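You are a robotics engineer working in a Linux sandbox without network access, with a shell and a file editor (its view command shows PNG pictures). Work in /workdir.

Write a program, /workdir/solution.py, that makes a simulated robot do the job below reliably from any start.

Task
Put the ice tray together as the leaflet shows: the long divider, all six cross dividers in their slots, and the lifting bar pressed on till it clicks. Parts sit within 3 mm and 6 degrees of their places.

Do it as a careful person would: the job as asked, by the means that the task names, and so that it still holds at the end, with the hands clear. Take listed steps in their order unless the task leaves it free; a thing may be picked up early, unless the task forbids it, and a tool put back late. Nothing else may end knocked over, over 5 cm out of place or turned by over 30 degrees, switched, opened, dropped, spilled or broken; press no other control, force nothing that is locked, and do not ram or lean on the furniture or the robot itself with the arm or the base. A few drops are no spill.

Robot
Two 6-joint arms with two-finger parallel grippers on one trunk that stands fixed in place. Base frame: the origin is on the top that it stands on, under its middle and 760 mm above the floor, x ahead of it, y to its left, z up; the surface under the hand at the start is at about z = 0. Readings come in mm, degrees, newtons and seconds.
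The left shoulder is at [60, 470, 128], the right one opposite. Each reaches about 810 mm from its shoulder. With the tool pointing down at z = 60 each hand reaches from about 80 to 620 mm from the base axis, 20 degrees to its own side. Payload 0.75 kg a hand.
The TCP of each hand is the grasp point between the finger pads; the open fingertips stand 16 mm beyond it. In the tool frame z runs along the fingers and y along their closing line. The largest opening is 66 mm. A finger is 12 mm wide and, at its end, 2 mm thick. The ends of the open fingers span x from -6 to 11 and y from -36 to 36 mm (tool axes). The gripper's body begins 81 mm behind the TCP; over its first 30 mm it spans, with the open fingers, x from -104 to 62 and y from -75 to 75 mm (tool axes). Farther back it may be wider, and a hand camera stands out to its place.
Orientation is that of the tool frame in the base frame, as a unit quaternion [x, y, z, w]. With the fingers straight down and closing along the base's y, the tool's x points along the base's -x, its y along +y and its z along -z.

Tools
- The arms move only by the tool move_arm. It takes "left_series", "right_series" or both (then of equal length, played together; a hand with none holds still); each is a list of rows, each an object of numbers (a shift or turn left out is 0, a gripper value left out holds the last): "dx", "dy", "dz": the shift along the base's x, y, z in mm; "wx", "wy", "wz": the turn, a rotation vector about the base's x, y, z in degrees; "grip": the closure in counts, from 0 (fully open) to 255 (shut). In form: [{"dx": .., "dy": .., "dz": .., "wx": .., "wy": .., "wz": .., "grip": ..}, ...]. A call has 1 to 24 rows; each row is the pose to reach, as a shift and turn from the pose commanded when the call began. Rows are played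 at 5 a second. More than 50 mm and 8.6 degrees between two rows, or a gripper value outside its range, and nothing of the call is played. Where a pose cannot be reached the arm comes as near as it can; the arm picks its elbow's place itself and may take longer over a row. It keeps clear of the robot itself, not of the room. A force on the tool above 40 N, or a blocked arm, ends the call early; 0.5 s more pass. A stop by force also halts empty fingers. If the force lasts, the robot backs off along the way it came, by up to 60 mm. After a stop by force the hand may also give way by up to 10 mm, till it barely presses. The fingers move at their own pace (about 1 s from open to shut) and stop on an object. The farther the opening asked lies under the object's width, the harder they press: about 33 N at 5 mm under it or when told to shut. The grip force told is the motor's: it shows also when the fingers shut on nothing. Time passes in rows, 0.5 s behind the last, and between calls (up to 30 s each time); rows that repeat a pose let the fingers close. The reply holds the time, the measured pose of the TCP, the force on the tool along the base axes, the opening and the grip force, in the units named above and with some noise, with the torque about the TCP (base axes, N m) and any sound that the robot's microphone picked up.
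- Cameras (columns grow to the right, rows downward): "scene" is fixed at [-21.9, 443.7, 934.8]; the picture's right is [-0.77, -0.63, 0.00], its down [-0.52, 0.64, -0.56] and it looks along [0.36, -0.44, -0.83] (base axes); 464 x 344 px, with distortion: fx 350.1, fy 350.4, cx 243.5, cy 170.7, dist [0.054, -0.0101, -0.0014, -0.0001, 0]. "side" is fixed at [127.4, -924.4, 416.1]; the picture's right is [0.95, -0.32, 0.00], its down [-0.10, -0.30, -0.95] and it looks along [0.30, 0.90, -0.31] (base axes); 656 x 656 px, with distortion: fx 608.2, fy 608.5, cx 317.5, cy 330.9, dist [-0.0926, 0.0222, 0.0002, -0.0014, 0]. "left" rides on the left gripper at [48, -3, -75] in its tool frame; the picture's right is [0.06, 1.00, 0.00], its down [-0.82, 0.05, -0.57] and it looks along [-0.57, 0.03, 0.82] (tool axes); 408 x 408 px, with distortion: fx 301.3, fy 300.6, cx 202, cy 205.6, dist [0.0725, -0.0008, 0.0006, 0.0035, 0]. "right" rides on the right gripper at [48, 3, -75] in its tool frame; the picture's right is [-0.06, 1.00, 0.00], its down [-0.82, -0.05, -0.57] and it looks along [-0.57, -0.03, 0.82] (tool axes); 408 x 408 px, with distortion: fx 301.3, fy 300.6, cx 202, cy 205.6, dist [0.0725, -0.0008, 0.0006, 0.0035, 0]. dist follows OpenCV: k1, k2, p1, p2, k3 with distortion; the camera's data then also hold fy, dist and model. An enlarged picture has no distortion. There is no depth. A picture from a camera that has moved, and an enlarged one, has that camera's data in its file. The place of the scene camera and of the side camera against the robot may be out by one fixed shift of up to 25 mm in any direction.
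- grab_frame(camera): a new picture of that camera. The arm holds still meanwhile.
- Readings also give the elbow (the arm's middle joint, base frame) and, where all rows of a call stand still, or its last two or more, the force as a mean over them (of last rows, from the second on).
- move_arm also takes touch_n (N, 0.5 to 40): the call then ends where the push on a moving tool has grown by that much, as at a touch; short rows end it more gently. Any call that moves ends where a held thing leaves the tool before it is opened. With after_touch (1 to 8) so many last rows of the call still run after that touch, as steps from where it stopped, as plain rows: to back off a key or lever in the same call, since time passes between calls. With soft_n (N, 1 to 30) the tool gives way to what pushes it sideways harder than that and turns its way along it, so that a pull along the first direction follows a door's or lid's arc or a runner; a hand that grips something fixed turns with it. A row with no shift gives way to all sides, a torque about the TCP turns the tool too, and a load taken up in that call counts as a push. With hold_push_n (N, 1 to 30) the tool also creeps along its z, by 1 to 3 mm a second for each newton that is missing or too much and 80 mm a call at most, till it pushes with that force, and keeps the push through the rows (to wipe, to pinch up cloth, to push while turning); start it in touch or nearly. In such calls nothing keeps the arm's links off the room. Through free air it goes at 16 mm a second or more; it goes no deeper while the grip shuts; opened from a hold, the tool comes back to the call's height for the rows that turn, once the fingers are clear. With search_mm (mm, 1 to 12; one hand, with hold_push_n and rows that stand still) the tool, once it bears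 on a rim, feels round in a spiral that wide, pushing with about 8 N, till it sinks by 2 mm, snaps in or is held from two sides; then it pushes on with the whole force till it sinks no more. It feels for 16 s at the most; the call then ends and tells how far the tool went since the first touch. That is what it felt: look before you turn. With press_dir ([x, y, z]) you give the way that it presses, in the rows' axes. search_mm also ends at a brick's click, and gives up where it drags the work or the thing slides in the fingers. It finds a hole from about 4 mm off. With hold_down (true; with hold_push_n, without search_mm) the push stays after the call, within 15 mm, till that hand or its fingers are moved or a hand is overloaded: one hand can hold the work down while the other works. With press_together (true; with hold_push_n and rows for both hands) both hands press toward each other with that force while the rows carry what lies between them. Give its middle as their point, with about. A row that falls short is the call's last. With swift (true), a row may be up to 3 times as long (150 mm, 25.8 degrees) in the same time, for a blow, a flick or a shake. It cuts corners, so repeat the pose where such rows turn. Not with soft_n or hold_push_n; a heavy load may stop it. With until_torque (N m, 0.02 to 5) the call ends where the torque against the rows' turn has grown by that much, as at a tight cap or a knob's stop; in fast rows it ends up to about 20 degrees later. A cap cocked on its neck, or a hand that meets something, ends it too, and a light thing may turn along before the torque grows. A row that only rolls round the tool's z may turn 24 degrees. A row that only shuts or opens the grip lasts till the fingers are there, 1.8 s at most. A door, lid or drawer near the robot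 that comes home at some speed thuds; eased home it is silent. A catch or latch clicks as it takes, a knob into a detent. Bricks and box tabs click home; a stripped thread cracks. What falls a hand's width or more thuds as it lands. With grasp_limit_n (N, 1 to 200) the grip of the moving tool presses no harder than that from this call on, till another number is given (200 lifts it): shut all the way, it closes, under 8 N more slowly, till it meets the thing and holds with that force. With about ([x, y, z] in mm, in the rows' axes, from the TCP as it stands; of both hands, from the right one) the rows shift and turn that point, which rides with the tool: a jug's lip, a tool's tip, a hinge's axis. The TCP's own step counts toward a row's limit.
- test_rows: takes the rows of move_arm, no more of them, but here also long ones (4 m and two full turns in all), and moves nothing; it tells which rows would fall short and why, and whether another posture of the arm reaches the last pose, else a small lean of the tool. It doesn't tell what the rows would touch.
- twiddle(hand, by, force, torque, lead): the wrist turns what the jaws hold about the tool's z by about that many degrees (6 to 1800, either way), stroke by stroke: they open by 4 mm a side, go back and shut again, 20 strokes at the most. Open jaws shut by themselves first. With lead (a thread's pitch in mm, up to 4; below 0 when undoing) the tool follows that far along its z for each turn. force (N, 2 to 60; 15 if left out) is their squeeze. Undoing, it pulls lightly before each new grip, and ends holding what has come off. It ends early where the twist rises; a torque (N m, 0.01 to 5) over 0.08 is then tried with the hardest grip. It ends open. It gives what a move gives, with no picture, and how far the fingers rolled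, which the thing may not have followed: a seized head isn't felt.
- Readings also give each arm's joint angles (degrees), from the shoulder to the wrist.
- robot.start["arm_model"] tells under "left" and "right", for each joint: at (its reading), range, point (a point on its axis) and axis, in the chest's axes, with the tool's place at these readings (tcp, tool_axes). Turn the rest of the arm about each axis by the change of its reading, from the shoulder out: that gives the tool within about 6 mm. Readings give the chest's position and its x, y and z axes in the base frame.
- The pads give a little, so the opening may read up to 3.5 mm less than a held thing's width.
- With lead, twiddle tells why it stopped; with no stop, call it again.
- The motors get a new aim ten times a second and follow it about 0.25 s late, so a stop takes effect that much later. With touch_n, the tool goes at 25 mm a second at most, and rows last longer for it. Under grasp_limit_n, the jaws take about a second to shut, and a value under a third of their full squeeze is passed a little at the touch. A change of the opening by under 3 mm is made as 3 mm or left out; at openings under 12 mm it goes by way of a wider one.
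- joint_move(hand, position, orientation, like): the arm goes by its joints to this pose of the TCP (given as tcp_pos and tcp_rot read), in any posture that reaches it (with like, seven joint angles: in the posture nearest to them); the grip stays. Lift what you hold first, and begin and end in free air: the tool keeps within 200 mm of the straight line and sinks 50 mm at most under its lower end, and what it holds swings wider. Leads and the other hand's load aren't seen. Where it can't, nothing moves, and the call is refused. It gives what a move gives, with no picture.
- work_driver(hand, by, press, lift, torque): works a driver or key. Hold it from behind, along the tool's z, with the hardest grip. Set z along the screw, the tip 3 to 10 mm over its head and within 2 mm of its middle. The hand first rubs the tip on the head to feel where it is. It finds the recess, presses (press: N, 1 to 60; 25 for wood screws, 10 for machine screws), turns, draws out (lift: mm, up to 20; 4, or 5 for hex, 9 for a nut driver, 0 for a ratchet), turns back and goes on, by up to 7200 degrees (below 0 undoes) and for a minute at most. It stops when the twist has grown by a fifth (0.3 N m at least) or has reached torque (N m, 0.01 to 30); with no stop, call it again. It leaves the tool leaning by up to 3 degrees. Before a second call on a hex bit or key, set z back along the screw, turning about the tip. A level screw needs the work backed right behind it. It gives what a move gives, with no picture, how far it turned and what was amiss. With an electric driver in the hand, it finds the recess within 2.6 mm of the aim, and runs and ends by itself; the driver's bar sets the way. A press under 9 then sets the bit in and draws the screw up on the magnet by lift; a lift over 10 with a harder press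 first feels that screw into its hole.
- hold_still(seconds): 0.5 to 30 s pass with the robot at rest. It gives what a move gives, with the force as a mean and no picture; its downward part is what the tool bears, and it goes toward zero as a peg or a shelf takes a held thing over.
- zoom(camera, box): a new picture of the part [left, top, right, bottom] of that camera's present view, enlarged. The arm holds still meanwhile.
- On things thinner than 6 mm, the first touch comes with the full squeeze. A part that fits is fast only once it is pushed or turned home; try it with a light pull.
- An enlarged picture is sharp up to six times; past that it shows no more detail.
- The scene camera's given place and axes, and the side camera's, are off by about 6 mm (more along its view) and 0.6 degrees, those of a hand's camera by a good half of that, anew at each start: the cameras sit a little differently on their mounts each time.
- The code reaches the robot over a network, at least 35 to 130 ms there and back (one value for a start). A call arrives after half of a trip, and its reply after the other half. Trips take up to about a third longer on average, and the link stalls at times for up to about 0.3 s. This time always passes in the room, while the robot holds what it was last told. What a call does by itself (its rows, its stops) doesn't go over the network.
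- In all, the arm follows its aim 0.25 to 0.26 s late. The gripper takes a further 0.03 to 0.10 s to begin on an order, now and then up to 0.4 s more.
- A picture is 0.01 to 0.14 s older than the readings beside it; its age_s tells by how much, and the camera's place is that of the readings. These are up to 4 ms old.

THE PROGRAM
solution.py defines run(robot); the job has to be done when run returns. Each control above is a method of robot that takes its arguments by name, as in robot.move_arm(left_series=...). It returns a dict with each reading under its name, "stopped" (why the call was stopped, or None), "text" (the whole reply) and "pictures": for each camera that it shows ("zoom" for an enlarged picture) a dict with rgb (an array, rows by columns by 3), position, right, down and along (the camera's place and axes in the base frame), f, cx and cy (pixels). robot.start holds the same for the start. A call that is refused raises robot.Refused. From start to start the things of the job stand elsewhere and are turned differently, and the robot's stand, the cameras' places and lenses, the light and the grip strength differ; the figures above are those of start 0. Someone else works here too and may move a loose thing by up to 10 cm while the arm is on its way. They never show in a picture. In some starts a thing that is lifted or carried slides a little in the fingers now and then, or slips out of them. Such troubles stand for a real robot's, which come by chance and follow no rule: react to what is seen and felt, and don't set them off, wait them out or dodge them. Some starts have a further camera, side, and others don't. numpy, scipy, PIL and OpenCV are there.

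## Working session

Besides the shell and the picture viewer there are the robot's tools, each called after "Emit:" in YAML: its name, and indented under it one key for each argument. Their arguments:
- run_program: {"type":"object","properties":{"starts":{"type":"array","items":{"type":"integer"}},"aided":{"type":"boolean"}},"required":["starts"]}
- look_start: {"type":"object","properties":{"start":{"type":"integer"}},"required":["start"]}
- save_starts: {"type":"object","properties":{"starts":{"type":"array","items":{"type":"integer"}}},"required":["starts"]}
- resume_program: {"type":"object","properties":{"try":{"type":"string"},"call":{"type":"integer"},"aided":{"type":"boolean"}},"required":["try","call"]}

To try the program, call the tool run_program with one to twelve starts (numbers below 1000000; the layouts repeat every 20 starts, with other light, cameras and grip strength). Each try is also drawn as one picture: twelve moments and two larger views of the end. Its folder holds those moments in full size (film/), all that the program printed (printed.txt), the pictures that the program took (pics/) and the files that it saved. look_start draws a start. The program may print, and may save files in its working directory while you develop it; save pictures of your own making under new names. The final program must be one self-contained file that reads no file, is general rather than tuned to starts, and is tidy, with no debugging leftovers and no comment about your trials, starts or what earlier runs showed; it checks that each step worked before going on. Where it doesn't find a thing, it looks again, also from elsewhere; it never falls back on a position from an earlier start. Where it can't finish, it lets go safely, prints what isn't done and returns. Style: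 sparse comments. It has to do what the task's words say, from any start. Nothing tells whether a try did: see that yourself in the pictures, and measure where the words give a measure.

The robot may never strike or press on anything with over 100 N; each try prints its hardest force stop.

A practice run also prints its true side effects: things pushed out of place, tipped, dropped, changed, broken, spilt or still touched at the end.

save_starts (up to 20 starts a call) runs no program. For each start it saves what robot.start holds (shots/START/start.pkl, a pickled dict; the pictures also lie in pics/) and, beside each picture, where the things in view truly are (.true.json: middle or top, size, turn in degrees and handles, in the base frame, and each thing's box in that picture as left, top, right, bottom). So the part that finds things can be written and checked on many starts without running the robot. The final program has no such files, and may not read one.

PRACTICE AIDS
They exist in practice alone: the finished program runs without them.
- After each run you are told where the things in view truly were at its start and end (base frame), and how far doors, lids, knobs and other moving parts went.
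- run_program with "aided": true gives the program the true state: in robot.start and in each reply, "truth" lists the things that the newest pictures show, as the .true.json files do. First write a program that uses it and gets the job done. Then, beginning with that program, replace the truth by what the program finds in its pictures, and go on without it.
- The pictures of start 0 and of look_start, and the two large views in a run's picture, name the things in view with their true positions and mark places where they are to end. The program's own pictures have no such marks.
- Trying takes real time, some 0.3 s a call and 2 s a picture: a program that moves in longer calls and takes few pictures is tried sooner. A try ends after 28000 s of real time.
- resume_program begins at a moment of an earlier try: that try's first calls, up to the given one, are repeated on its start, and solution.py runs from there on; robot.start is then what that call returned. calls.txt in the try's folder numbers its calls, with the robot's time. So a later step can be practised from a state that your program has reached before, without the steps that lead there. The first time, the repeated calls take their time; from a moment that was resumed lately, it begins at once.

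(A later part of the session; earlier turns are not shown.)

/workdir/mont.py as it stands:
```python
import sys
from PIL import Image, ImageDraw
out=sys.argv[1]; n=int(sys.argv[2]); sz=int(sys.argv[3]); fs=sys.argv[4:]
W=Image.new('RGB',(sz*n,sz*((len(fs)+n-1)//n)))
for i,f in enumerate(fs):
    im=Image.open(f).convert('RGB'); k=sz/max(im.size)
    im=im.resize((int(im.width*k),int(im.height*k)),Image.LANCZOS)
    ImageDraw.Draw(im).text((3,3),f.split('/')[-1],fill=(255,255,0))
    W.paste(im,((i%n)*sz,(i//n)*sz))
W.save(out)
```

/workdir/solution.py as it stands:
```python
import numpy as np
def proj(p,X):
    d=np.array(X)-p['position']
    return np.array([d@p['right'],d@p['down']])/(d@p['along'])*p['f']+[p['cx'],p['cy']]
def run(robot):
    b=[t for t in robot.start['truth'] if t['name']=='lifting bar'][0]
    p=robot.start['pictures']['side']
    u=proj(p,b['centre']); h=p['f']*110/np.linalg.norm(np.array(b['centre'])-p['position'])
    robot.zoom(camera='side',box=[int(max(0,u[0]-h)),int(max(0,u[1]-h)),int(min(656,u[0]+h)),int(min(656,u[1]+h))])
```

Emit:
run_program:
  starts: [1,2,3,9,10,11,12,13,14,16,18,19]
  aided: true

```text
start 1: the program ran to its end; ended at 0 s after 1 calls; force stops 0; side effects: none; picture: runs/004_start1/film.png
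truly, at the start (base frame, mm): ice tray middle [270.0, -20.0, 18.0], turned -97.0 degrees; long divider middle [338.0, -310.0, 31.0], turned -90.0 degrees; cross divider middle [308.0, 355.0, 34.0], turned 0.0 degrees; cross divider middle [308.0, 317.0, 34.0], turned 0.0 degrees; cross divider middle [308.0, 279.0, 34.0], turned 0.0 degrees; cross divider middle [308.0, 241.0, 34.0], turned 0.0 degrees; cross divider middle [308.0, 203.0, 34.0], turned 0.0 degrees; cross divider middle [308.0, 165.0, 34.0], turned 0.0 degrees; lifting bar middle [232.0, -356.0, 11.0], turned 90.0 degrees; divider rack middle [308.0, 260.0, 11.0], turned -90.0 degrees; coffee mill crank middle [650.0, -14.0, 237.0], turned to 0.0 degrees (shut 0.0, open 360.0); drying board middle [308.0, -310.0, 11.0], turned -90.0 degrees; ice tray leaflet middle [632.0, -336.0, 133.0], turned -96.0 degrees; nutcracker lever middle [667.0, 412.0, 200.0], turned to 100.0 degrees (shut 0.0, open 100.0)
truly, at the end (base frame, mm): ice tray middle [270.0, -20.0, 18.0], turned -97.0 degrees; long divider middle [338.0, -310.0, 31.0], turned -90.0 degrees; cross divider middle [308.0, 355.0, 34.0], turned 0.0 degrees; cross divider middle [308.0, 317.0, 34.0], turned 0.0 degrees; cross divider middle [308.0, 279.0, 34.0], turned 0.0 degrees; cross divider middle [308.0, 241.0, 34.0], turned 0.0 degrees; cross divider middle [308.0, 203.0, 34.0], turned 0.0 degrees; cross divider middle [308.0, 165.0, 34.0], turned 0.0 degrees; lifting bar middle [232.0, -356.0, 11.0], turned 90.0 degrees; divider rack middle [308.0, 260.0, 11.0], turned -90.0 degrees; coffee mill crank middle [650.0, -14.0, 237.0], turned to 0.0 degrees (shut 0.0, open 360.0); drying board middle [308.0, -310.0, 11.0], turned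 -90.0 degrees; ice tray leaflet middle [632.0, -336.0, 133.0], turned -96.0 degrees; nutcracker lever middle [667.0, 412.0, 200.0], turned to 100.0 degrees (shut 0.0, open 100.0)
truly, parts that move: coffee mill crank turns from 0 (shut) to 360 (open) degrees: 0 at the start, 0 to 0 on the way, 0 at the end; nutcracker lever turns from 0 (shut) to 100 (open) degrees: 100 at the start, 100 to 100 on the way, 100 at the end

start 2: the program ran to its end; ended at 0 s after 1 calls; force stops 0; side effects: none; picture: runs/004_start2/film.png
truly, at the start (base frame, mm): ice tray middle [309.0, -7.0, 18.0], turned -106.0 degrees; long divider middle [338.0, -310.0, 31.0], turned -90.0 degrees; cross divider middle [308.0, 355.0, 34.0], turned 0.0 degrees; cross divider middle [308.0, 317.0, 34.0], turned 0.0 degrees; cross divider middle [308.0, 279.0, 34.0], turned 0.0 degrees; cross divider middle [308.0, 241.0, 34.0], turned 0.0 degrees; cross divider middle [308.0, 203.0, 34.0], turned 0.0 degrees; cross divider middle [308.0, 165.0, 34.0], turned 0.0 degrees; lifting bar middle [226.0, -276.0, 12.0], turned -110.0 degrees; nutcracker lever middle [667.0, 412.0, 200.0], turned to 100.0 degrees (shut 0.0, open 100.0); crisper box middle [475.0, 556.0, 86.0], turned -90.0 degrees; divider rack middle [308.0, 260.0, 11.0], turned -90.0 degrees; drying board middle [308.0, -310.0, 11.0], turned -90.0 degrees; nutcracker middle [527.0, 412.0, 29.0], turned -90.0 degrees; coffee mill crank middle [650.0, -14.0, 237.0], turned to 0.0 degrees (shut 0.0, open 360.0)
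truly, at the end (base frame, mm): ice tray middle [309.0, -7.0, 18.0], turned -106.0 degrees; long divider middle [338.0, -310.0, 31.0], turned -90.0 degrees; cross divider middle [308.0, 355.0, 34.0], turned 0.0 degrees; cross divider middle [308.0, 317.0, 34.0], turned 0.0 degrees; cross divider middle [308.0, 279.0, 34.0], turned 0.0 degrees; cross divider middle [308.0, 241.0, 34.0], turned 0.0 degrees; cross divider middle [308.0, 203.0, 34.0], turned 0.0 degrees; cross divider middle [308.0, 165.0, 34.0], turned 0.0 degrees; lifting bar middle [226.0, -276.0, 12.0], turned -110.0 degrees; nutcracker lever middle [667.0, 412.0, 200.0], turned to 100.0 degrees (shut 0.0, open 100.0); crisper box middle [475.0, 556.0, 86.0], turned -90.0 degrees; divider rack middle [308.0, 260.0, 11.0], turned -90.0 degrees; drying board middle [308.0, -310.0, 11.0], turned -90.0 degrees; nutcracker middle [527.0, 412.0, 29.0], turned -90.0 degrees; coffee mill crank middle [650.0, -14.0, 237.0], turned to 0.0 degrees (shut 0.0, open 360.0)
truly, parts that move: nutcracker lever turns from 0 (shut) to 100 (open) degrees: 100 at the start, 100 to 100 on the way, 100 at the end; coffee mill crank turns from 0 (shut) to 360 (open) degrees: 0 at the start, 0 to 0 on the way, 0 at the end

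start 3: the program ran to its end; ended at 0 s after 1 calls; force stops 0; side effects: none; picture: runs/004_start3/film.png
truly, at the start (base frame, mm): ice tray middle [341.0, -41.0, 18.0], turned 3.0 degrees; long divider middle [333.0, -313.0, 31.0], turned -88.0 degrees; cross divider middle [306.0, 335.0, 34.0], turned 2.0 degrees; cross divider middle [307.0, 297.0, 34.0], turned 2.0 degrees; cross divider middle [309.0, 259.0, 34.0], turned 2.0 degrees; cross divider middle [310.0, 222.0, 34.0], turned 2.0 degrees; cross divider middle [311.0, 184.0, 34.0], turned 2.0 degrees; cross divider middle [312.0, 146.0, 34.0], turned 2.0 degrees; lifting bar middle [231.0, -361.0, 12.0], turned 92.0 degrees; divider rack middle [309.0, 240.0, 11.0], turned -88.0 degrees; coffee mill crank middle [650.0, -14.0, 237.0], turned to 0.0 degrees (shut 0.0, open 360.0); drying board middle [303.0, -314.0, 11.0], turned -88.0 degrees; nutcracker middle [527.0, 412.0, 29.0], turned -90.0 degrees; nutcracker lever middle [667.0, 412.0, 200.0], turned to 100.0 degrees (shut 0.0, open 100.0); ice tray leaflet middle [646.0, -271.0, 133.0], turned -85.0 degrees; crisper box middle [475.0, 556.0, 86.0], turned -90.0 degrees
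truly, at the end (base frame, mm): ice tray middle [341.0, -41.0, 18.0], turned 3.0 degrees; long divider middle [333.0, -313.0, 31.0], turned -88.0 degrees; cross divider middle [306.0, 335.0, 34.0], turned 2.0 degrees; cross divider middle [307.0, 297.0, 34.0], turned 2.0 degrees; cross divider middle [309.0, 259.0, 34.0], turned 2.0 degrees; cross divider middle [310.0, 222.0, 34.0], turned 2.0 degrees; cross divider middle [311.0, 184.0, 34.0], turned 2.0 degrees; cross divider middle [312.0, 146.0, 34.0], turned 2.0 degrees; lifting bar middle [231.0, -361.0, 12.0], turned 92.0 degrees; divider rack middle [309.0, 240.0, 11.0], turned -88.0 degrees; coffee mill crank middle [650.0, -14.0, 237.0], turned to 0.0 degrees (shut 0.0, open 360.0); drying board middle [303.0, -314.0, 11.0], turned -88.0 degrees; nutcracker middle [527.0, 412.0, 29.0], turned -90.0 degrees; nutcracker lever middle [667.0, 412.0, 200.0], turned to 100.0 degrees (shut 0.0, open 100.0); ice tray leaflet middle [646.0, -271.0, 133.0], turned -85.0 degrees; crisper box middle [475.0, 556.0, 86.0], turned -90.0 degrees
truly, parts that move: coffee mill crank turns from 0 (shut) to 360 (open) degrees: 0 at the start, 0 to 0 on the way, 0 at the end; nutcracker lever turns from 0 (shut) to 100 (open) degrees: 100 at the start, 100 to 100 on the way, 100 at the end

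start 9: the program ran to its end; ended at 0 s after 1 calls; force stops 0; side effects: none; picture: runs/004_start9/film.png
truly, at the start (base frame, mm): ice tray middle [258.0, -20.0, 18.0], turned -90.0 degrees; long divider middle [276.0, -311.0, 31.0], turned -86.0 degrees; cross divider middle [258.0, 345.0, 34.0], turned 1.0 degrees; cross divider middle [259.0, 307.0, 34.0], turned 1.0 degrees; cross divider middle [259.0, 269.0, 34.0], turned 1.0 degrees; cross divider middle [260.0, 231.0, 34.0], turned 1.0 degrees; cross divider middle [260.0, 193.0, 34.0], turned 1.0 degrees; cross divider middle [261.0, 155.0, 34.0], turned 1.0 degrees; lifting bar middle [316.0, -328.0, 13.0], turned 94.0 degrees; coffee mill crank middle [600.0, -14.0, 237.0], turned to 0.0 degrees (shut 0.0, open 360.0); nutcracker lever middle [617.0, 412.0, 200.0], turned to 100.0 degrees (shut 0.0, open 100.0); divider rack middle [259.0, 250.0, 11.0], turned -89.0 degrees; nutcracker middle [477.0, 412.0, 29.0], turned -90.0 degrees; crisper box middle [493.0, 572.0, 86.0], turned -90.0 degrees; drying board middle [246.0, -313.0, 11.0], turned -86.0 degrees; ice tray leaflet middle [599.0, -308.0, 133.0], turned -86.0 degrees
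truly, at the end (base frame, mm): ice tray middle [258.0, -20.0, 18.0], turned -90.0 degrees; long divider middle [276.0, -311.0, 31.0], turned -86.0 degrees; cross divider middle [258.0, 345.0, 34.0], turned 1.0 degrees; cross divider middle [259.0, 307.0, 34.0], turned 1.0 degrees; cross divider middle [259.0, 269.0, 34.0], turned 1.0 degrees; cross divider middle [260.0, 231.0, 34.0], turned 1.0 degrees; cross divider middle [260.0, 193.0, 34.0], turned 1.0 degrees; cross divider middle [261.0, 155.0, 34.0], turned 1.0 degrees; lifting bar middle [316.0, -328.0, 13.0], turned 94.0 degrees; coffee mill crank middle [600.0, -14.0, 237.0], turned to 0.0 degrees (shut 0.0, open 360.0); nutcracker lever middle [617.0, 412.0, 200.0], turned to 100.0 degrees (shut 0.0, open 100.0); divider rack middle [259.0, 250.0, 11.0], turned -89.0 degrees; nutcracker middle [477.0, 412.0, 29.0], turned -90.0 degrees; crisper box middle [493.0, 572.0, 86.0], turned -90.0 degrees; drying board middle [246.0, -313.0, 11.0], turned -86.0 degrees; ice tray leaflet middle [599.0, -308.0, 133.0], turned -86.0 degrees
truly, parts that move: coffee mill crank turns from 0 (shut) to 360 (open) degrees: 0 at the start, 0 to 0 on the way, 0 at the end; nutcracker lever turns from 0 (shut) to 100 (open) degrees: 100 at the start, 100 to 100 on the way, 100 at the end

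start 10: the program ran to its end; ended at 0 s after 1 calls; force stops 0; side effects: none; picture: runs/004_start10/film.png
truly, at the start (base frame, mm): ice tray middle [350.0, -46.0, 18.0], turned -25.0 degrees; long divider middle [333.0, -359.0, 31.0], turned -90.0 degrees; cross divider middle [296.0, 336.0, 34.0], turned 1.0 degrees; cross divider middle [297.0, 298.0, 34.0], turned 1.0 degrees; cross divider middle [297.0, 260.0, 34.0], turned 1.0 degrees; cross divider middle [298.0, 222.0, 34.0], turned 1.0 degrees; cross divider middle [299.0, 184.0, 34.0], turned 1.0 degrees; cross divider middle [299.0, 146.0, 34.0], turned 1.0 degrees; lifting bar middle [306.0, -348.0, 22.0], turned -89.0 degrees; divider rack middle [298.0, 241.0, 11.0], turned -89.0 degrees; drying board middle [303.0, -359.0, 11.0], turned -90.0 degrees; nutcracker lever middle [667.0, 412.0, 200.0], turned to 100.0 degrees (shut 0.0, open 100.0); coffee mill crank middle [650.0, -14.0, 237.0], turned to 0.0 degrees (shut 0.0, open 360.0); nutcracker middle [527.0, 412.0, 29.0], turned -90.0 degrees; crisper box middle [475.0, 556.0, 86.0], turned -90.0 degrees; ice tray leaflet middle [619.0, -335.0, 133.0], turned -95.0 degrees
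truly, at the end (base frame, mm): ice tray middle [350.0, -46.0, 18.0], turned -25.0 degrees; long divider middle [333.0, -359.0, 31.0], turned -90.0 degrees; cross divider middle [296.0, 336.0, 34.0], turned 1.0 degrees; cross divider middle [297.0, 298.0, 34.0], turned 1.0 degrees; cross divider middle [297.0, 260.0, 34.0], turned 1.0 degrees; cross divider middle [298.0, 222.0, 34.0], turned 1.0 degrees; cross divider middle [299.0, 184.0, 34.0], turned 1.0 degrees; cross divider middle [299.0, 146.0, 34.0], turned 1.0 degrees; lifting bar middle [306.0, -348.0, 22.0], turned -89.0 degrees; divider rack middle [298.0, 241.0, 11.0], turned -89.0 degrees; drying board middle [303.0, -359.0, 11.0], turned -90.0 degrees; nutcracker lever middle [667.0, 412.0, 200.0], turned to 100.0 degrees (shut 0.0, open 100.0); coffee mill crank middle [650.0, -14.0, 237.0], turned to 0.0 degrees (shut 0.0, open 360.0); nutcracker middle [527.0, 412.0, 29.0], turned -90.0 degrees; crisper box middle [475.0, 556.0, 86.0], turned -90.0 degrees; ice tray leaflet middle [619.0, -335.0, 133.0], turned -95.0 degrees
truly, parts that move: nutcracker lever turns from 0 (shut) to 100 (open) degrees: 100 at the start, 100 to 100 on the way, 100 at the end; coffee mill crank turns from 0 (shut) to 360 (open) degrees: 0 at the start, 0 to 0 on the way, 0 at the end

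start 11: the program ran to its end; ended at 0 s after 1 calls; force stops 0; side effects: none; picture: runs/004_start11/film.png
truly, at the start (base frame, mm): ice tray middle [327.0, 18.0, 18.0], turned -23.0 degrees; long divider middle [328.0, -332.0, 31.0], turned -90.0 degrees; cross divider middle [293.0, 350.0, 34.0], turned 2.0 degrees; cross divider middle [295.0, 312.0, 34.0], turned 2.0 degrees; cross divider middle [296.0, 275.0, 34.0], turned 2.0 degrees; cross divider middle [297.0, 237.0, 34.0], turned 2.0 degrees; cross divider middle [298.0, 199.0, 34.0], turned 2.0 degrees; cross divider middle [299.0, 161.0, 34.0], turned 2.0 degrees; lifting bar middle [282.0, -388.0, 28.0], turned -95.0 degrees; divider rack middle [296.0, 256.0, 11.0], turned -88.0 degrees; coffee mill crank middle [650.0, -14.0, 237.0], turned to 0.0 degrees (shut 0.0, open 360.0); drying board middle [298.0, -332.0, 11.0], turned -90.0 degrees; nutcracker lever middle [667.0, 412.0, 200.0], turned to 100.0 degrees (shut 0.0, open 100.0)
truly, at the end (base frame, mm): ice tray middle [327.0, 18.0, 18.0], turned -23.0 degrees; long divider middle [328.0, -332.0, 31.0], turned -90.0 degrees; cross divider middle [293.0, 350.0, 34.0], turned 2.0 degrees; cross divider middle [295.0, 312.0, 34.0], turned 2.0 degrees; cross divider middle [296.0, 275.0, 34.0], turned 2.0 degrees; cross divider middle [297.0, 237.0, 34.0], turned 2.0 degrees; cross divider middle [298.0, 199.0, 34.0], turned 2.0 degrees; cross divider middle [299.0, 161.0, 34.0], turned 2.0 degrees; lifting bar middle [282.0, -388.0, 28.0], turned -95.0 degrees; divider rack middle [296.0, 256.0, 11.0], turned -88.0 degrees; coffee mill crank middle [650.0, -14.0, 237.0], turned to 0.0 degrees (shut 0.0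, open 360.0); drying board middle [298.0, -332.0, 11.0], turned -90.0 degrees; nutcracker lever middle [667.0, 412.0, 200.0], turned to 100.0 degrees (shut 0.0, open 100.0)
truly, parts that move: coffee mill crank turns from 0 (shut) to 360 (open) degrees: 0 at the start, 0 to 0 on the way, 0 at the end; nutcracker lever turns from 0 (shut) to 100 (open) degrees: 100 at the start, 100 to 100 on the way, 100 at the end

start 12: the program ran to its end; ended at 0 s after 1 calls; force stops 0; side effects: none; picture: runs/004_start12/film.png
truly, at the start (base frame, mm): ice tray middle [320.0, -33.0, 18.0], turned 71.0 degrees; long divider middle [338.0, -310.0, 31.0], turned -90.0 degrees; cross divider middle [295.0, 356.0, 34.0], turned 2.0 degrees; cross divider middle [296.0, 318.0, 34.0], turned 2.0 degrees; cross divider middle [297.0, 280.0, 34.0], turned 2.0 degrees; cross divider middle [298.0, 242.0, 34.0], turned 2.0 degrees; cross divider middle [299.0, 204.0, 34.0], turned 2.0 degrees; cross divider middle [300.0, 166.0, 34.0], turned 2.0 degrees; lifting bar middle [250.0, -381.0, 16.0], turned -87.0 degrees; divider rack middle [298.0, 261.0, 11.0], turned -88.0 degrees; drying board middle [308.0, -310.0, 11.0], turned -90.0 degrees; coffee mill crank middle [650.0, -14.0, 237.0], turned to 0.0 degrees (shut 0.0, open 360.0); nutcracker lever middle [667.0, 412.0, 200.0], turned to 100.0 degrees (shut 0.0, open 100.0); nutcracker middle [527.0, 412.0, 29.0], turned -90.0 degrees; crisper box middle [475.0, 556.0, 86.0], turned -90.0 degrees; ice tray leaflet middle [623.0, -285.0, 133.0], turned -94.0 degrees
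truly, at the end (base frame, mm): ice tray middle [320.0, -33.0, 18.0], turned 71.0 degrees; long divider middle [338.0, -310.0, 31.0], turned -90.0 degrees; cross divider middle [295.0, 356.0, 34.0], turned 2.0 degrees; cross divider middle [296.0, 318.0, 34.0], turned 2.0 degrees; cross divider middle [297.0, 280.0, 34.0], turned 2.0 degrees; cross divider middle [298.0, 242.0, 34.0], turned 2.0 degrees; cross divider middle [299.0, 204.0, 34.0], turned 2.0 degrees; cross divider middle [300.0, 166.0, 34.0], turned 2.0 degrees; lifting bar middle [250.0, -381.0, 16.0], turned -87.0 degrees; divider rack middle [298.0, 261.0, 11.0], turned -88.0 degrees; drying board middle [308.0, -310.0, 11.0], turned -90.0 degrees; coffee mill crank middle [650.0, -14.0, 237.0], turned to 0.0 degrees (shut 0.0, open 360.0); nutcracker lever middle [667.0, 412.0, 200.0], turned to 100.0 degrees (shut 0.0, open 100.0); nutcracker middle [527.0, 412.0, 29.0], turned -90.0 degrees; crisper box middle [475.0, 556.0, 86.0], turned -90.0 degrees; ice tray leaflet middle [623.0, -285.0, 133.0], turned -94.0 degrees
truly, parts that move: coffee mill crank turns from 0 (shut) to 360 (open) degrees: 0 at the start, 0 to 0 on the way, 0 at the end; nutcracker lever turns from 0 (shut) to 100 (open) degrees: 100 at the start, 100 to 100 on the way, 100 at the end

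start 13: the program ran to its end; ended at 0 s after 1 calls; force stops 0; side effects: none; picture: runs/004_start13/film.png
truly, at the start (base frame, mm): ice tray middle [333.0, -20.0, 18.0], turned -11.0 degrees; long divider middle [338.0, -310.0, 31.0], turned -90.0 degrees; cross divider middle [308.0, 345.0, 34.0], turned 2.0 degrees; cross divider middle [309.0, 307.0, 34.0], turned 2.0 degrees; cross divider middle [310.0, 269.0, 34.0], turned 2.0 degrees; cross divider middle [311.0, 231.0, 34.0], turned 2.0 degrees; cross divider middle [312.0, 193.0, 34.0], turned 2.0 degrees; cross divider middle [313.0, 155.0, 34.0], turned 2.0 degrees; lifting bar middle [377.0, -364.0, 13.0], turned 90.0 degrees; divider rack middle [310.0, 250.0, 11.0], turned -88.0 degrees; drying board middle [308.0, -310.0, 11.0], turned -90.0 degrees; coffee mill crank middle [650.0, -14.0, 237.0], turned to 0.0 degrees (shut 0.0, open 360.0); ice tray leaflet middle [628.0, -355.0, 133.0], turned -84.0 degrees; nutcracker lever middle [667.0, 412.0, 200.0], turned to 100.0 degrees (shut 0.0, open 100.0)
truly, at the end (base frame, mm): ice tray middle [333.0, -20.0, 18.0], turned -11.0 degrees; long divider middle [338.0, -310.0, 31.0], turned -90.0 degrees; cross divider middle [308.0, 345.0, 34.0], turned 2.0 degrees; cross divider middle [309.0, 307.0, 34.0], turned 2.0 degrees; cross divider middle [310.0, 269.0, 34.0], turned 2.0 degrees; cross divider middle [311.0, 231.0, 34.0], turned 2.0 degrees; cross divider middle [312.0, 193.0, 34.0], turned 2.0 degrees; cross divider middle [313.0, 155.0, 34.0], turned 2.0 degrees; lifting bar middle [377.0, -364.0, 13.0], turned 90.0 degrees; divider rack middle [310.0, 250.0, 11.0], turned -88.0 degrees; drying board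 middle [308.0, -310.0, 11.0], turned -90.0 degrees; coffee mill crank middle [650.0, -14.0, 237.0], turned to 0.0 degrees (shut 0.0, open 360.0); ice tray leaflet middle [628.0, -355.0, 133.0], turned -84.0 degrees; nutcracker lever middle [667.0, 412.0, 200.0], turned to 100.0 degrees (shut 0.0, open 100.0)
truly, parts that move: coffee mill crank turns from 0 (shut) to 360 (open) degrees: 0 at the start, 0 to 0 on the way, 0 at the end; nutcracker lever turns from 0 (shut) to 100 (open) degrees: 100 at the start, 100 to 100 on the way, 100 at the end

start 14: the program ran to its end; ended at 0 s after 1 calls; force stops 0; side effects: none; picture: runs/004_start14/film.png
truly, at the start (base frame, mm): ice tray middle [334.0, 9.0, 18.0], turned 157.0 degrees; long divider middle [338.0, -310.0, 31.0], turned -90.0 degrees; cross divider middle [298.0, 339.0, 34.0], turned 2.0 degrees; cross divider middle [300.0, 301.0, 34.0], turned 2.0 degrees; cross divider middle [302.0, 263.0, 34.0], turned 2.0 degrees; cross divider middle [303.0, 225.0, 34.0], turned 2.0 degrees; cross divider middle [305.0, 187.0, 34.0], turned 2.0 degrees; cross divider middle [306.0, 149.0, 34.0], turned 2.0 degrees; lifting bar middle [263.0, -359.0, 28.0], turned 102.0 degrees; divider rack middle [302.0, 244.0, 11.0], turned -88.0 degrees; nutcracker middle [527.0, 412.0, 29.0], turned -90.0 degrees; coffee mill crank middle [650.0, -14.0, 237.0], turned to 0.0 degrees (shut 0.0, open 360.0); nutcracker lever middle [667.0, 412.0, 200.0], turned to 100.0 degrees (shut 0.0, open 100.0); drying board middle [308.0, -310.0, 11.0], turned -90.0 degrees; crisper box middle [475.0, 556.0, 86.0], turned -90.0 degrees
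truly, at the end (base frame, mm): ice tray middle [334.0, 9.0, 18.0], turned 157.0 degrees; long divider middle [338.0, -310.0, 31.0], turned -90.0 degrees; cross divider middle [298.0, 339.0, 34.0], turned 2.0 degrees; cross divider middle [300.0, 301.0, 34.0], turned 2.0 degrees; cross divider middle [302.0, 263.0, 34.0], turned 2.0 degrees; cross divider middle [303.0, 225.0, 34.0], turned 2.0 degrees; cross divider middle [305.0, 187.0, 34.0], turned 2.0 degrees; cross divider middle [306.0, 149.0, 34.0], turned 2.0 degrees; lifting bar middle [263.0, -359.0, 28.0], turned 102.0 degrees; divider rack middle [302.0, 244.0, 11.0], turned -88.0 degrees; nutcracker middle [527.0, 412.0, 29.0], turned -90.0 degrees; coffee mill crank middle [650.0, -14.0, 237.0], turned to 0.0 degrees (shut 0.0, open 360.0); nutcracker lever middle [667.0, 412.0, 200.0], turned to 100.0 degrees (shut 0.0, open 100.0); drying board middle [308.0, -310.0, 11.0], turned -90.0 degrees; crisper box middle [475.0, 556.0, 86.0], turned -90.0 degrees
truly, parts that move: coffee mill crank turns from 0 (shut) to 360 (open) degrees: 0 at the start, 0 to 0 on the way, 0 at the end; nutcracker lever turns from 0 (shut) to 100 (open) degrees: 100 at the start, 100 to 100 on the way, 100 at the end

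start 16: the program ran to its end; ended at 0 s after 1 calls; force stops 0; side effects: none; picture: runs/004_start16/film.png
truly, at the start (base frame, mm): ice tray middle [337.0, -15.0, 18.0], turned 173.0 degrees; long divider middle [329.0, -288.0, 31.0], turned -94.0 degrees; cross divider middle [309.0, 352.0, 34.0], turned 2.0 degrees; cross divider middle [311.0, 314.0, 34.0], turned 2.0 degrees; cross divider middle [312.0, 276.0, 34.0], turned 2.0 degrees; cross divider middle [314.0, 238.0, 34.0], turned 2.0 degrees; cross divider middle [315.0, 200.0, 34.0], turned 2.0 degrees; cross divider middle [317.0, 162.0, 34.0], turned 2.0 degrees; lifting bar middle [300.0, -300.0, 16.0], turned -94.0 degrees; divider rack middle [313.0, 257.0, 11.0], turned -88.0 degrees; drying board middle [299.0, -286.0, 11.0], turned -94.0 degrees; coffee mill crank middle [650.0, -14.0, 237.0], turned to 0.0 degrees (shut 0.0, open 360.0); nutcracker lever middle [667.0, 412.0, 200.0], turned to 100.0 degrees (shut 0.0, open 100.0)
truly, at the end (base frame, mm): ice tray middle [337.0, -15.0, 18.0], turned 173.0 degrees; long divider middle [329.0, -288.0, 31.0], turned -94.0 degrees; cross divider middle [309.0, 352.0, 34.0], turned 2.0 degrees; cross divider middle [311.0, 314.0, 34.0], turned 2.0 degrees; cross divider middle [312.0, 276.0, 34.0], turned 2.0 degrees; cross divider middle [314.0, 238.0, 34.0], turned 2.0 degrees; cross divider middle [315.0, 200.0, 34.0], turned 2.0 degrees; cross divider middle [317.0, 162.0, 34.0], turned 2.0 degrees; lifting bar middle [300.0, -300.0, 16.0], turned -94.0 degrees; divider rack middle [313.0, 257.0, 11.0], turned -88.0 degrees; drying board middle [299.0, -286.0, 11.0], turned -94.0 degrees; coffee mill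 crank middle [650.0, -14.0, 237.0], turned to 0.0 degrees (shut 0.0, open 360.0); nutcracker lever middle [667.0, 412.0, 200.0], turned to 100.0 degrees (shut 0.0, open 100.0)
truly, parts that move: coffee mill crank turns from 0 (shut) to 360 (open) degrees: 0 at the start, 0 to 0 on the way, 0 at the end; nutcracker lever turns from 0 (shut) to 100 (open) degrees: 100 at the start, 100 to 100 on the way, 100 at the end

start 18: the program ran to its end; ended at 0 s after 1 calls; force stops 0; side effects: none; picture: runs/004_start18/film.png
truly, at the start (base frame, mm): ice tray middle [316.0, 0.0, 18.0], turned -90.0 degrees; long divider middle [331.0, -293.0, 31.0], turned -90.0 degrees; cross divider middle [308.0, 355.0, 34.0], turned 0.0 degrees; cross divider middle [308.0, 317.0, 34.0], turned 0.0 degrees; cross divider middle [308.0, 279.0, 34.0], turned 0.0 degrees; cross divider middle [308.0, 241.0, 34.0], turned 0.0 degrees; cross divider middle [308.0, 203.0, 34.0], turned 0.0 degrees; cross divider middle [308.0, 165.0, 34.0], turned 0.0 degrees; lifting bar middle [225.0, -285.0, 12.0], turned -95.0 degrees; divider rack middle [308.0, 260.0, 11.0], turned -90.0 degrees; nutcracker lever middle [667.0, 412.0, 200.0], turned to 100.0 degrees (shut 0.0, open 100.0); crisper box middle [475.0, 556.0, 86.0], turned -90.0 degrees; nutcracker middle [527.0, 412.0, 29.0], turned -90.0 degrees; drying board middle [301.0, -293.0, 11.0], turned -90.0 degrees; coffee mill crank middle [650.0, -14.0, 237.0], turned to 0.0 degrees (shut 0.0, open 360.0)
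truly, at the end (base frame, mm): ice tray middle [316.0, 0.0, 18.0], turned -90.0 degrees; long divider middle [331.0, -293.0, 31.0], turned -90.0 degrees; cross divider middle [308.0, 355.0, 34.0], turned 0.0 degrees; cross divider middle [308.0, 317.0, 34.0], turned 0.0 degrees; cross divider middle [308.0, 279.0, 34.0], turned 0.0 degrees; cross divider middle [308.0, 241.0, 34.0], turned 0.0 degrees; cross divider middle [308.0, 203.0, 34.0], turned 0.0 degrees; cross divider middle [308.0, 165.0, 34.0], turned 0.0 degrees; lifting bar middle [225.0, -285.0, 12.0], turned -95.0 degrees; divider rack middle [308.0, 260.0, 11.0], turned -90.0 degrees; nutcracker lever middle [667.0, 412.0, 200.0], turned to 100.0 degrees (shut 0.0, open 100.0); crisper box middle [475.0, 556.0, 86.0], turned -90.0 degrees; nutcracker middle [527.0, 412.0, 29.0], turned -90.0 degrees; drying board middle [301.0, -293.0, 11.0], turned -90.0 degrees; coffee mill crank middle [650.0, -14.0, 237.0], turned to 0.0 degrees (shut 0.0, open 360.0)
truly, parts that move: nutcracker lever turns from 0 (shut) to 100 (open) degrees: 100 at the start, 100 to 100 on the way, 100 at the end; coffee mill crank turns from 0 (shut) to 360 (open) degrees: 0 at the start, 0 to 0 on the way, 0 at the end

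start 19: the program ran to its end; ended at 0 s after 1 calls; force stops 0; side effects: none; picture: runs/004_start19/film.png
truly, at the start (base frame, mm): ice tray middle [291.0, -47.0, 18.0], turned 17.0 degrees; long divider middle [288.0, -310.0, 31.0], turned -90.0 degrees; cross divider middle [236.0, 325.0, 34.0], turned 7.0 degrees; cross divider middle [241.0, 287.0, 34.0], turned 7.0 degrees; cross divider middle [245.0, 249.0, 34.0], turned 7.0 degrees; cross divider middle [250.0, 212.0, 34.0], turned 7.0 degrees; cross divider middle [254.0, 174.0, 34.0], turned 7.0 degrees; cross divider middle [259.0, 136.0, 34.0], turned 7.0 degrees; lifting bar middle [188.0, -371.0, 12.0], turned -90.0 degrees; coffee mill crank middle [600.0, -14.0, 237.0], turned to 0.0 degrees (shut 0.0, open 360.0); divider rack middle [247.0, 231.0, 11.0], turned -83.0 degrees; nutcracker lever middle [617.0, 412.0, 200.0], turned to 100.0 degrees (shut 0.0, open 100.0); nutcracker middle [477.0, 412.0, 29.0], turned -90.0 degrees; drying board middle [258.0, -310.0, 11.0], turned -90.0 degrees; ice tray leaflet middle [583.0, -310.0, 133.0], turned -82.0 degrees; crisper box middle [493.0, 573.0, 86.0], turned -90.0 degrees
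truly, at the end (base frame, mm): ice tray middle [291.0, -47.0, 18.0], turned 17.0 degrees; long divider middle [288.0, -310.0, 31.0], turned -90.0 degrees; cross divider middle [236.0, 325.0, 34.0], turned 7.0 degrees; cross divider middle [241.0, 287.0, 34.0], turned 7.0 degrees; cross divider middle [245.0, 249.0, 34.0], turned 7.0 degrees; cross divider middle [250.0, 212.0, 34.0], turned 7.0 degrees; cross divider middle [254.0, 174.0, 34.0], turned 7.0 degrees; cross divider middle [259.0, 136.0, 34.0], turned 7.0 degrees; lifting bar middle [188.0, -371.0, 12.0], turned -90.0 degrees; coffee mill crank middle [600.0, -14.0, 237.0], turned to 0.0 degrees (shut 0.0, open 360.0); divider rack middle [247.0, 231.0, 11.0], turned -83.0 degrees; nutcracker lever middle [617.0, 412.0, 200.0], turned to 100.0 degrees (shut 0.0, open 100.0); nutcracker middle [477.0, 412.0, 29.0], turned -90.0 degrees; drying board middle [258.0, -310.0, 11.0], turned -90.0 degrees; ice tray leaflet middle [583.0, -310.0, 133.0], turned -82.0 degrees; crisper box middle [493.0, 573.0, 86.0], turned -90.0 degrees
truly, parts that move: coffee mill crank turns from 0 (shut) to 360 (open) degrees: 0 at the start, 0 to 0 on the way, 0 at the end; nutcracker lever turns from 0 (shut) to 100 (open) degrees: 100 at the start, 100 to 100 on the way, 100 at the end
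```

```bash
cd /workdir; for s in 1 2 3 9 10 11 12 13 14 16 18 19; do cp runs/004_start$s/pics/001_zoom.png /tmp/s$s.png; done; python3 mont.py /tmp/m.png 4 480 $(for s in 1 2 3 9 10 11 12 13 14 16 18 19; do echo /tmp/s$s.png; done)
```

```text
(no output)
```

View /tmp/m.png

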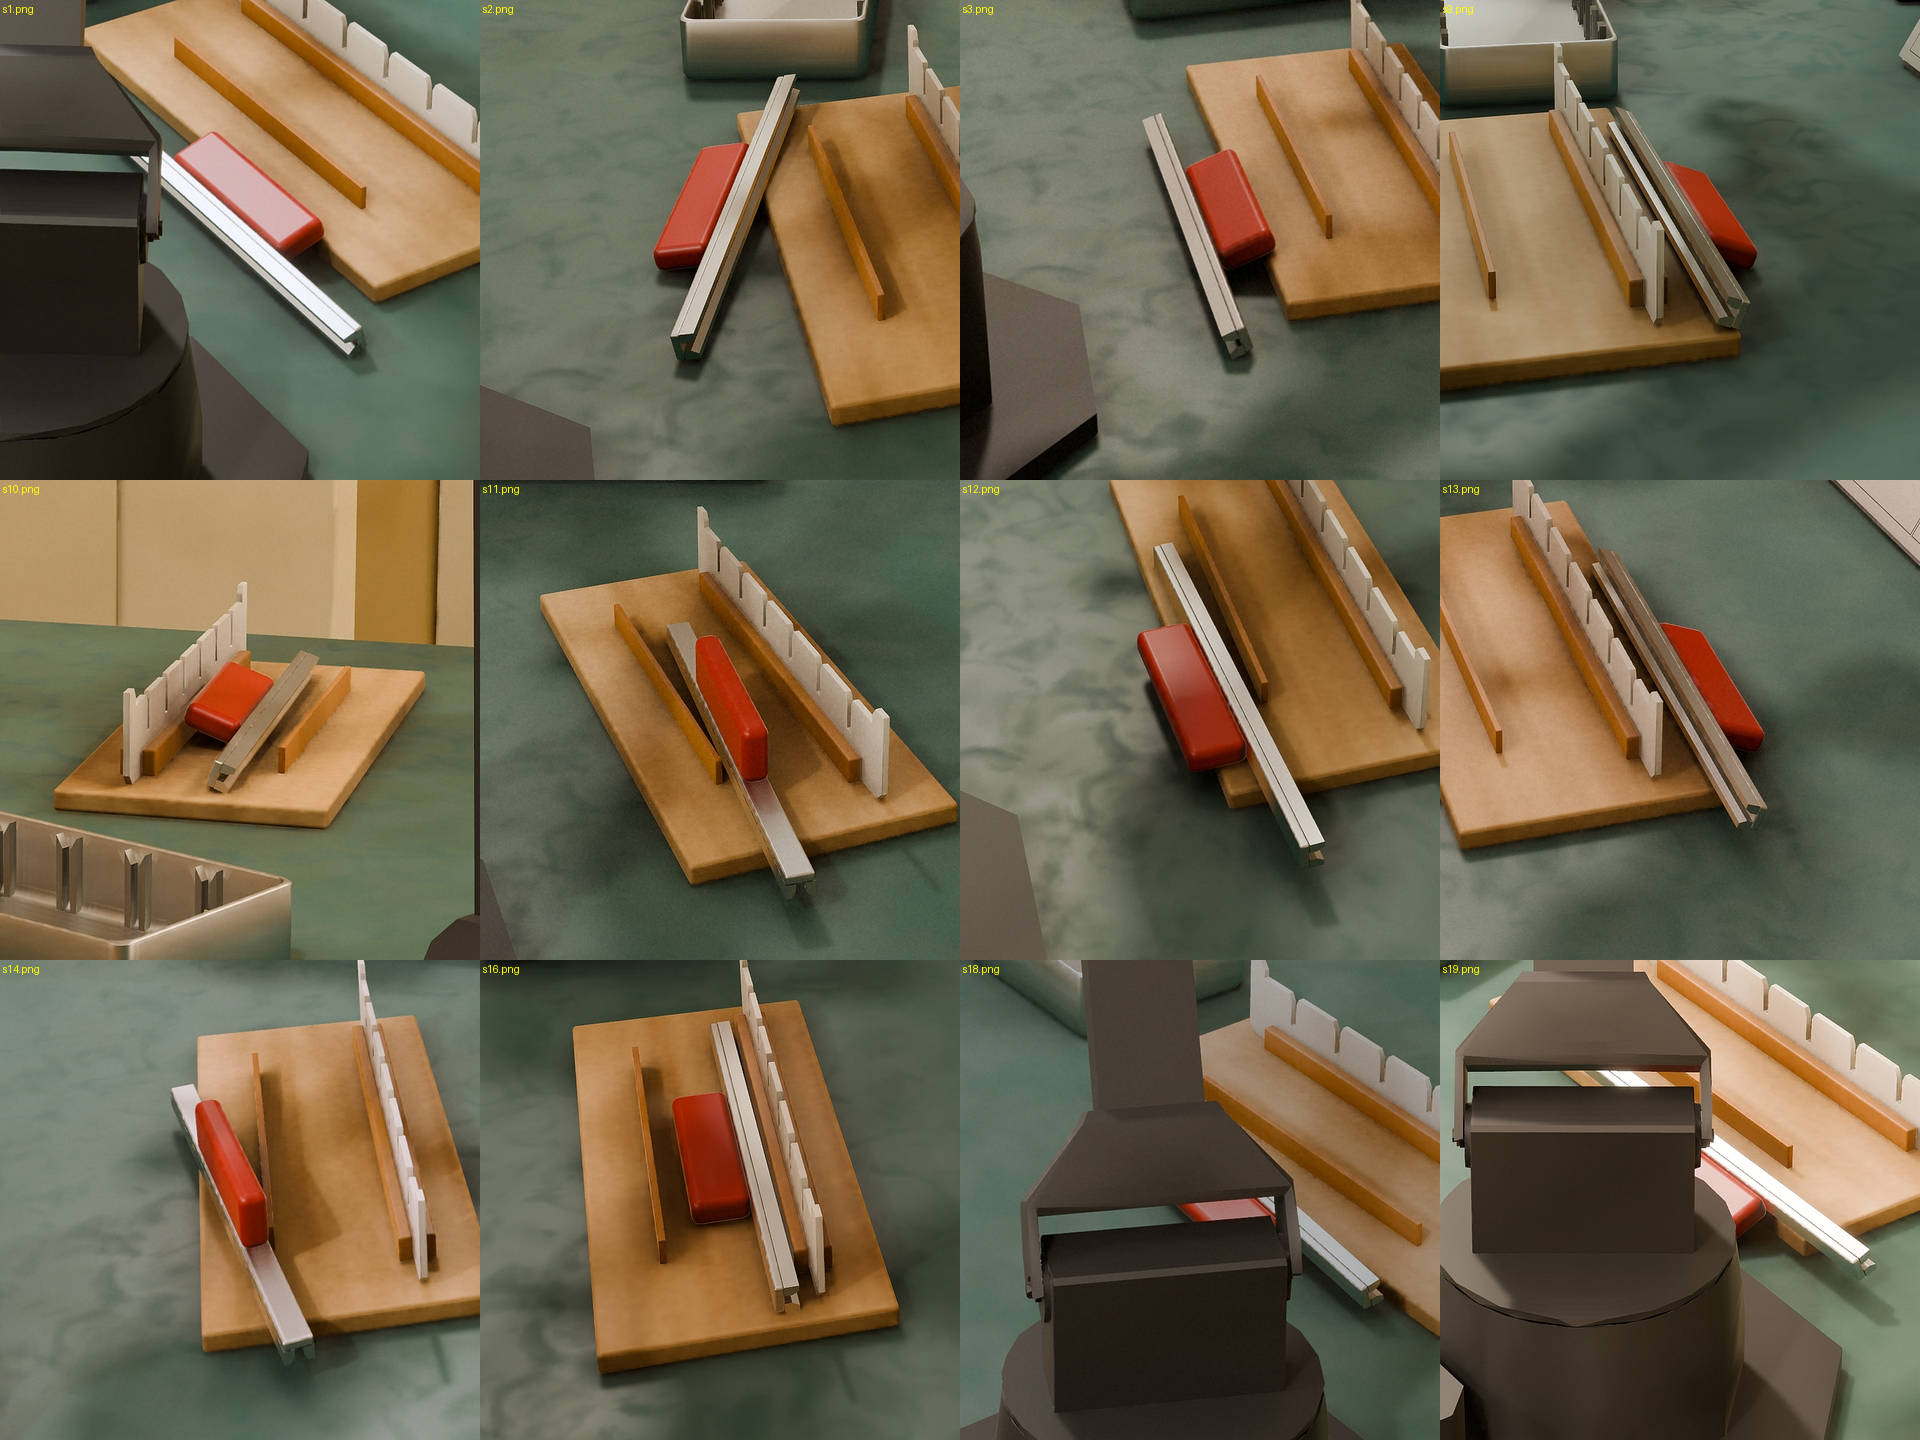

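```bash
cd /workdir; mkdir -p exp; cat > exp/base.py <<'E'
import numpy as np, pickle
from scipy.spatial.transform import Rotation as Rot
np.set_printoptions(precision=2,suppress=True,linewidth=200)
DOWN=np.diag([-1.,1,-1])
def Rz(a): return Rot.from_euler('z',a,degrees=True).as_matrix()
def Rv(v): return Rot.from_rotvec(v,degrees=True).as_matrix()
def rv(R): return Rot.from_matrix(R).as_rotvec(degrees=True)
class A:
    def __init__(s,robot,side):
        s.r=robot; s.side=side; s.upd(robot.start); s.cp=s.p.copy(); s.cR=s.R.copy()
    def upd(s,r):
        s.last=r
        s.p=np.array(r[s.side+'_tcp_pos']); s.R=Rot.from_quat(r[s.side+'_tcp_rot']).as_matrix()
        s.q=np.array(r[s.side+'_joint angles']); s.F=np.array(r[s.side+'_contact_force']); s.M=np.array(r[s.side+'_moment']); s.gap=r[s.side+'_finger_gap']
    def go(s,p=None,R=None,step=40,hold=0,grip=None,**kw):
        p=s.cp if p is None else np.array(p,float); R=s.cR if R is None else R
        d=p-s.cp; w=rv(R@s.cR.T)
        n=max(1,int(np.ceil(max(np.linalg.norm(d)/step,np.linalg.norm(w)/8))))
        if n+hold>24:
            s.go(s.cp+d/2,Rv(w/2)@s.cR,step); return s.go(p,R,step,hold,grip,**kw)
        rows=[dict(zip(['dx','dy','dz','wx','wy','wz'],map(float,np.r_[d,w]*min(1,(i+1)/n)))) for i in range(n+hold)]
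        if grip is not None:
            for x in rows: x['grip']=grip
        r=s.r.move_arm(**{s.side+'_series':rows},**kw); s.upd(r); s.cp=p.copy(); s.cR=R.copy()
        if r['stopped']: print('STOPPED',r['stopped'])
        return r
    def rows(s,rows,**kw):
        r=s.r.move_arm(**{s.side+'_series':[dict(zip(['dx','dy','dz','wx','wy','wz'],map(float,x))) for x in rows]},**kw); s.upd(r)
        x=np.r_[rows[-1],np.zeros(6)][:6]; s.cp=s.cp+x[:3]; s.cR=Rv(x[3:])@s.cR
        return r
    def show(s,t=''):
        print(t,'cmd',s.cp,'err',s.p-s.cp,'rot',rv(s.R@s.cR.T),'F',s.F,'M',s.M,'q',s.q[[0,1,3,4,5,6]],'gap',s.gap)
E
cat exp/base.py > solution.py; cat >> solution.py <<'E'
def run(robot):
    a=A(robot,'right')
    a.go([300,0,130],DOWN); a.show('arrive')
    a.go(hold=3); a.show('hold')
    for ax in range(3):
        for sg in (1,)*5+(-1,)*10+(1,)*5:
            a.go(a.cp+np.eye(3)[ax]*2*sg); a.show(str(ax))
    for amp in (10,6,3):
        rows=[np.array([np.cos(i*np.pi/2)*0,0,1.])*amp*(-1)**i*(1-i/10) for i in range(11)]
        a.rows(rows); a.show('dither z')
    for amp in (15,10,6):
        rows=[np.array([1,1,1.])*amp*(-1)**i*(1-i/10) for i in range(11)]
        a.rows(rows); a.show('dither xyz')
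    for ax in range(3):
        for sg in (1,)*3+(-1,)*6+(1,)*3:
            a.go(R=Rv(np.eye(3)[ax]*sg)@a.cR); a.show('r'+str(ax))
    for g in (50,100,150,200,220,240,255,200,100,0):
        r=a.go(grip=g); print(g,a.gap,r['right_grip_force'],r['clock'])
E
```

```text
(no output)
```

Emit:
run_program:
  starts: [0]

```text
start 0: the program ran to its end; ended at 104 s after 114 calls; force stops 0; side effects: none; picture: runs/005_start0/film.png
truly, at the start (base frame, mm): ice tray middle [314.0, 22.0, 18.0], turned -86.0 degrees; long divider middle [334.0, -292.0, 31.0], turned -92.0 degrees; cross divider middle [308.0, 405.0, 34.0], turned 0.0 degrees; cross divider middle [308.0, 367.0, 34.0], turned 0.0 degrees; cross divider middle [308.0, 329.0, 34.0], turned 0.0 degrees; cross divider middle [308.0, 291.0, 34.0], turned 0.0 degrees; cross divider middle [308.0, 253.0, 34.0], turned 0.0 degrees; cross divider middle [308.0, 215.0, 34.0], turned 0.0 degrees; lifting bar middle [274.0, -290.0, 34.0], turned -92.0 degrees; divider rack middle [308.0, 310.0, 11.0], turned -90.0 degrees; crisper box middle [475.0, 606.0, 86.0], turned -90.0 degrees; nutcracker lever middle [667.0, 462.0, 200.0], turned to 100.0 degrees (shut 0.0, open 100.0); coffee mill crank middle [650.0, 36.0, 237.0], turned to 0.0 degrees (shut 0.0, open 360.0); drying board middle [304.0, -291.0, 11.0], turned -92.0 degrees; nutcracker middle [527.0, 462.0, 29.0], turned -90.0 degrees
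truly, at the end (base frame, mm): ice tray middle [314.0, 22.0, 18.0], turned -86.0 degrees; long divider middle [334.0, -292.0, 31.0], turned -92.0 degrees; cross divider middle [308.0, 405.0, 34.0], turned 0.0 degrees; cross divider middle [308.0, 367.0, 34.0], turned 0.0 degrees; cross divider middle [308.0, 329.0, 34.0], turned 0.0 degrees; cross divider middle [308.0, 291.0, 34.0], turned 0.0 degrees; cross divider middle [308.0, 253.0, 34.0], turned 0.0 degrees; cross divider middle [308.0, 215.0, 34.0], turned 0.0 degrees; lifting bar middle [274.0, -290.0, 34.0], turned -92.0 degrees; divider rack middle [308.0, 310.0, 11.0], turned -90.0 degrees; drying board middle [304.0, -291.0, 11.0], turned -92.0 degrees; crisper box middle [475.0, 606.0, 86.0], turned -90.0 degrees; nutcracker lever middle [667.0, 462.0, 200.0], turned to 100.0 degrees (shut 0.0, open 100.0); coffee mill crank middle [650.0, 36.0, 237.0], turned to 0.0 degrees (shut 0.0, open 360.0); nutcracker middle [527.0, 462.0, 29.0], turned -90.0 degrees
truly, parts that move: nutcracker lever turns from 0 (shut) to 100 (open) degrees: 100 at the start, 100 to 100 on the way, 100 at the end; coffee mill crank turns from 0 (shut) to 360 (open) degrees: 0 at the start, 0 to 0 on the way, 0 at the end
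 0.03] q [63.7 36.2 57.1 -2.2 86.6 63.9] gap 66.1
r1 cmd [300.   0. 130.] err [ -2.3  -2.4 -10.4] rot [-0.91  0.4  -0.13] F [-0.8 -0.4 -1.7] M [ 0.09 -0.03  0.  ] q [63.8 36.2 56.8 -1.8 87.1 63.9] gap 66.1
r1 cmd [300.   0. 130.] err [-2.9 -3.  -6.5] rot [-0.8   0.08 -0.24] F [-1.7 -2.5 -2.1] M [ 0.08 -0.05 -0.01] q [63.5 36.2 56.1 -1.1 88.  63.7] gap 66.1
r1 cmd [300.   0. 130.] err [-2.8 -3.3 -3.3] rot [-0.46  0.11 -0.23] F [-1.6 -3.8 -2.1] M [ 0.05 -0.06 -0.01] q [63.1 36.2 55.5 -0.1 88.8 63.3] gap 66.1
r2 cmd [300.   0. 130.] err [-2.2 -3.2 -2.7] rot [-0.35  0.34 -0.2 ] F [-1.5 -2.5 -0.7] M [ 0.03 -0.04 -0.03] q [62.9 36.2 55.3  0.2 88.9 62.1] gap 66.1
r2 cmd [300.   0. 130.] err [-1.7 -2.9 -2.7] rot [-0.23  0.23 -0.17] F [0.6 1.5 0.6] M [-0.03  0.    0.03] q [62.9 36.2 55.3  0.1 88.8 61.1] gap 66.1
r2 cmd [300.   0. 130.] err [-2.3 -3.1 -2. ] rot [-0.12  0.34 -0.14] F [-2.4 -4.4 -1.5] M [ 0.1  -0.04 -0.01] q [62.9 36.2 55.2  0.3 89.  60. ] gap 66.1
r2 cmd [300.   0. 130.] err [-2.  -2.6  0.8] rot [-0.01  0.34  0.52] F [-2.8 -3.6 -1.8] M [0.08 0.   0.05] q [62.9 36.2 54.7  0.3 89.3 60.4] gap 66.1
r2 cmd [300.   0. 130.] err [-1.9 -2.6  0.8] rot [-0.    0.34  0.26] F [-0.3  0.   0.5] M [-0.03  0.05  0.03] q [62.9 36.2 54.7  0.3 89.3 61.5] gap 66.1
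r2 cmd [300.   0. 130.] err [-1.9 -2.6  0.8] rot [0.   0.34 0.34] F [-0.3  0.1  0.2] M [-0.08  0.07 -0.01] q [62.9 36.2 54.7  0.3 89.3 62.6] gap 66.1
r2 cmd [300.   0. 130.] err [-1.9 -2.5  0.8] rot [0.   0.34 0.31] F [0.1 2.1 1.9] M [-0.1   0.07  0.  ] q [62.9 36.2 54.7  0.3 89.3 63.6] gap 66.1
r2 cmd [300.   0. 130.] err [-1.9 -2.4  0.3] rot [0.12 0.34 0.4 ] F [1.8 2.6 1.2] M [-0.14  0.07  0.  ] q [62.9 36.2 54.7  0.3 89.2 64.4] gap 66.1
r2 cmd [300.   0. 130.] err [-1.9 -2.4  0.3] rot [0.12 0.34 0.36] F [-0.3 -0.3 -0.7] M [-0.1   0.06 -0.01] q [62.9 36.2 54.8  0.3 89.2 65.5] gap 66.1
r2 cmd [300.   0. 130.] err [-1.9 -2.4  0.3] rot [ 0.12  0.34 -0.41] F [ 0.2 -0.1  0.2] M [-0.07  0.08 -0.02] q [62.9 36.2 54.8  0.3 89.1 65.2] gap 66.1
r2 cmd [300.   0. 130.] err [-1.7 -2.2  0.2] rot [ 0.12  0.34 -0.15] F [1.7 3.2 0.7] M [-0.1   0.05  0.  ] q [62.9 36.2 54.8  0.3 89.1 64.1] gap 66.1
r2 cmd [300.   0. 130.] err [-1.7 -2.3  0.1] rot [ 0.11  0.34 -0.34] F [ 0.  -0.5  0.3] M [-0.05  0.06  0.  ] q [62.9 36.2 54.8  0.3 89.  63.1] gap 66.1
50 52.8 0.1 95.0
100 39.9 0.0 96.0
150 27.0 0.0 97.0
200 14.1 0.2 97.9
220 9.9 0.0 98.7
240 4.2 0.1 99.7
255 0.0 25.9 101.0
200 14.1 0.2 101.9
100 39.9 0.1 102.9
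0 66.1 0.0 104.1
```

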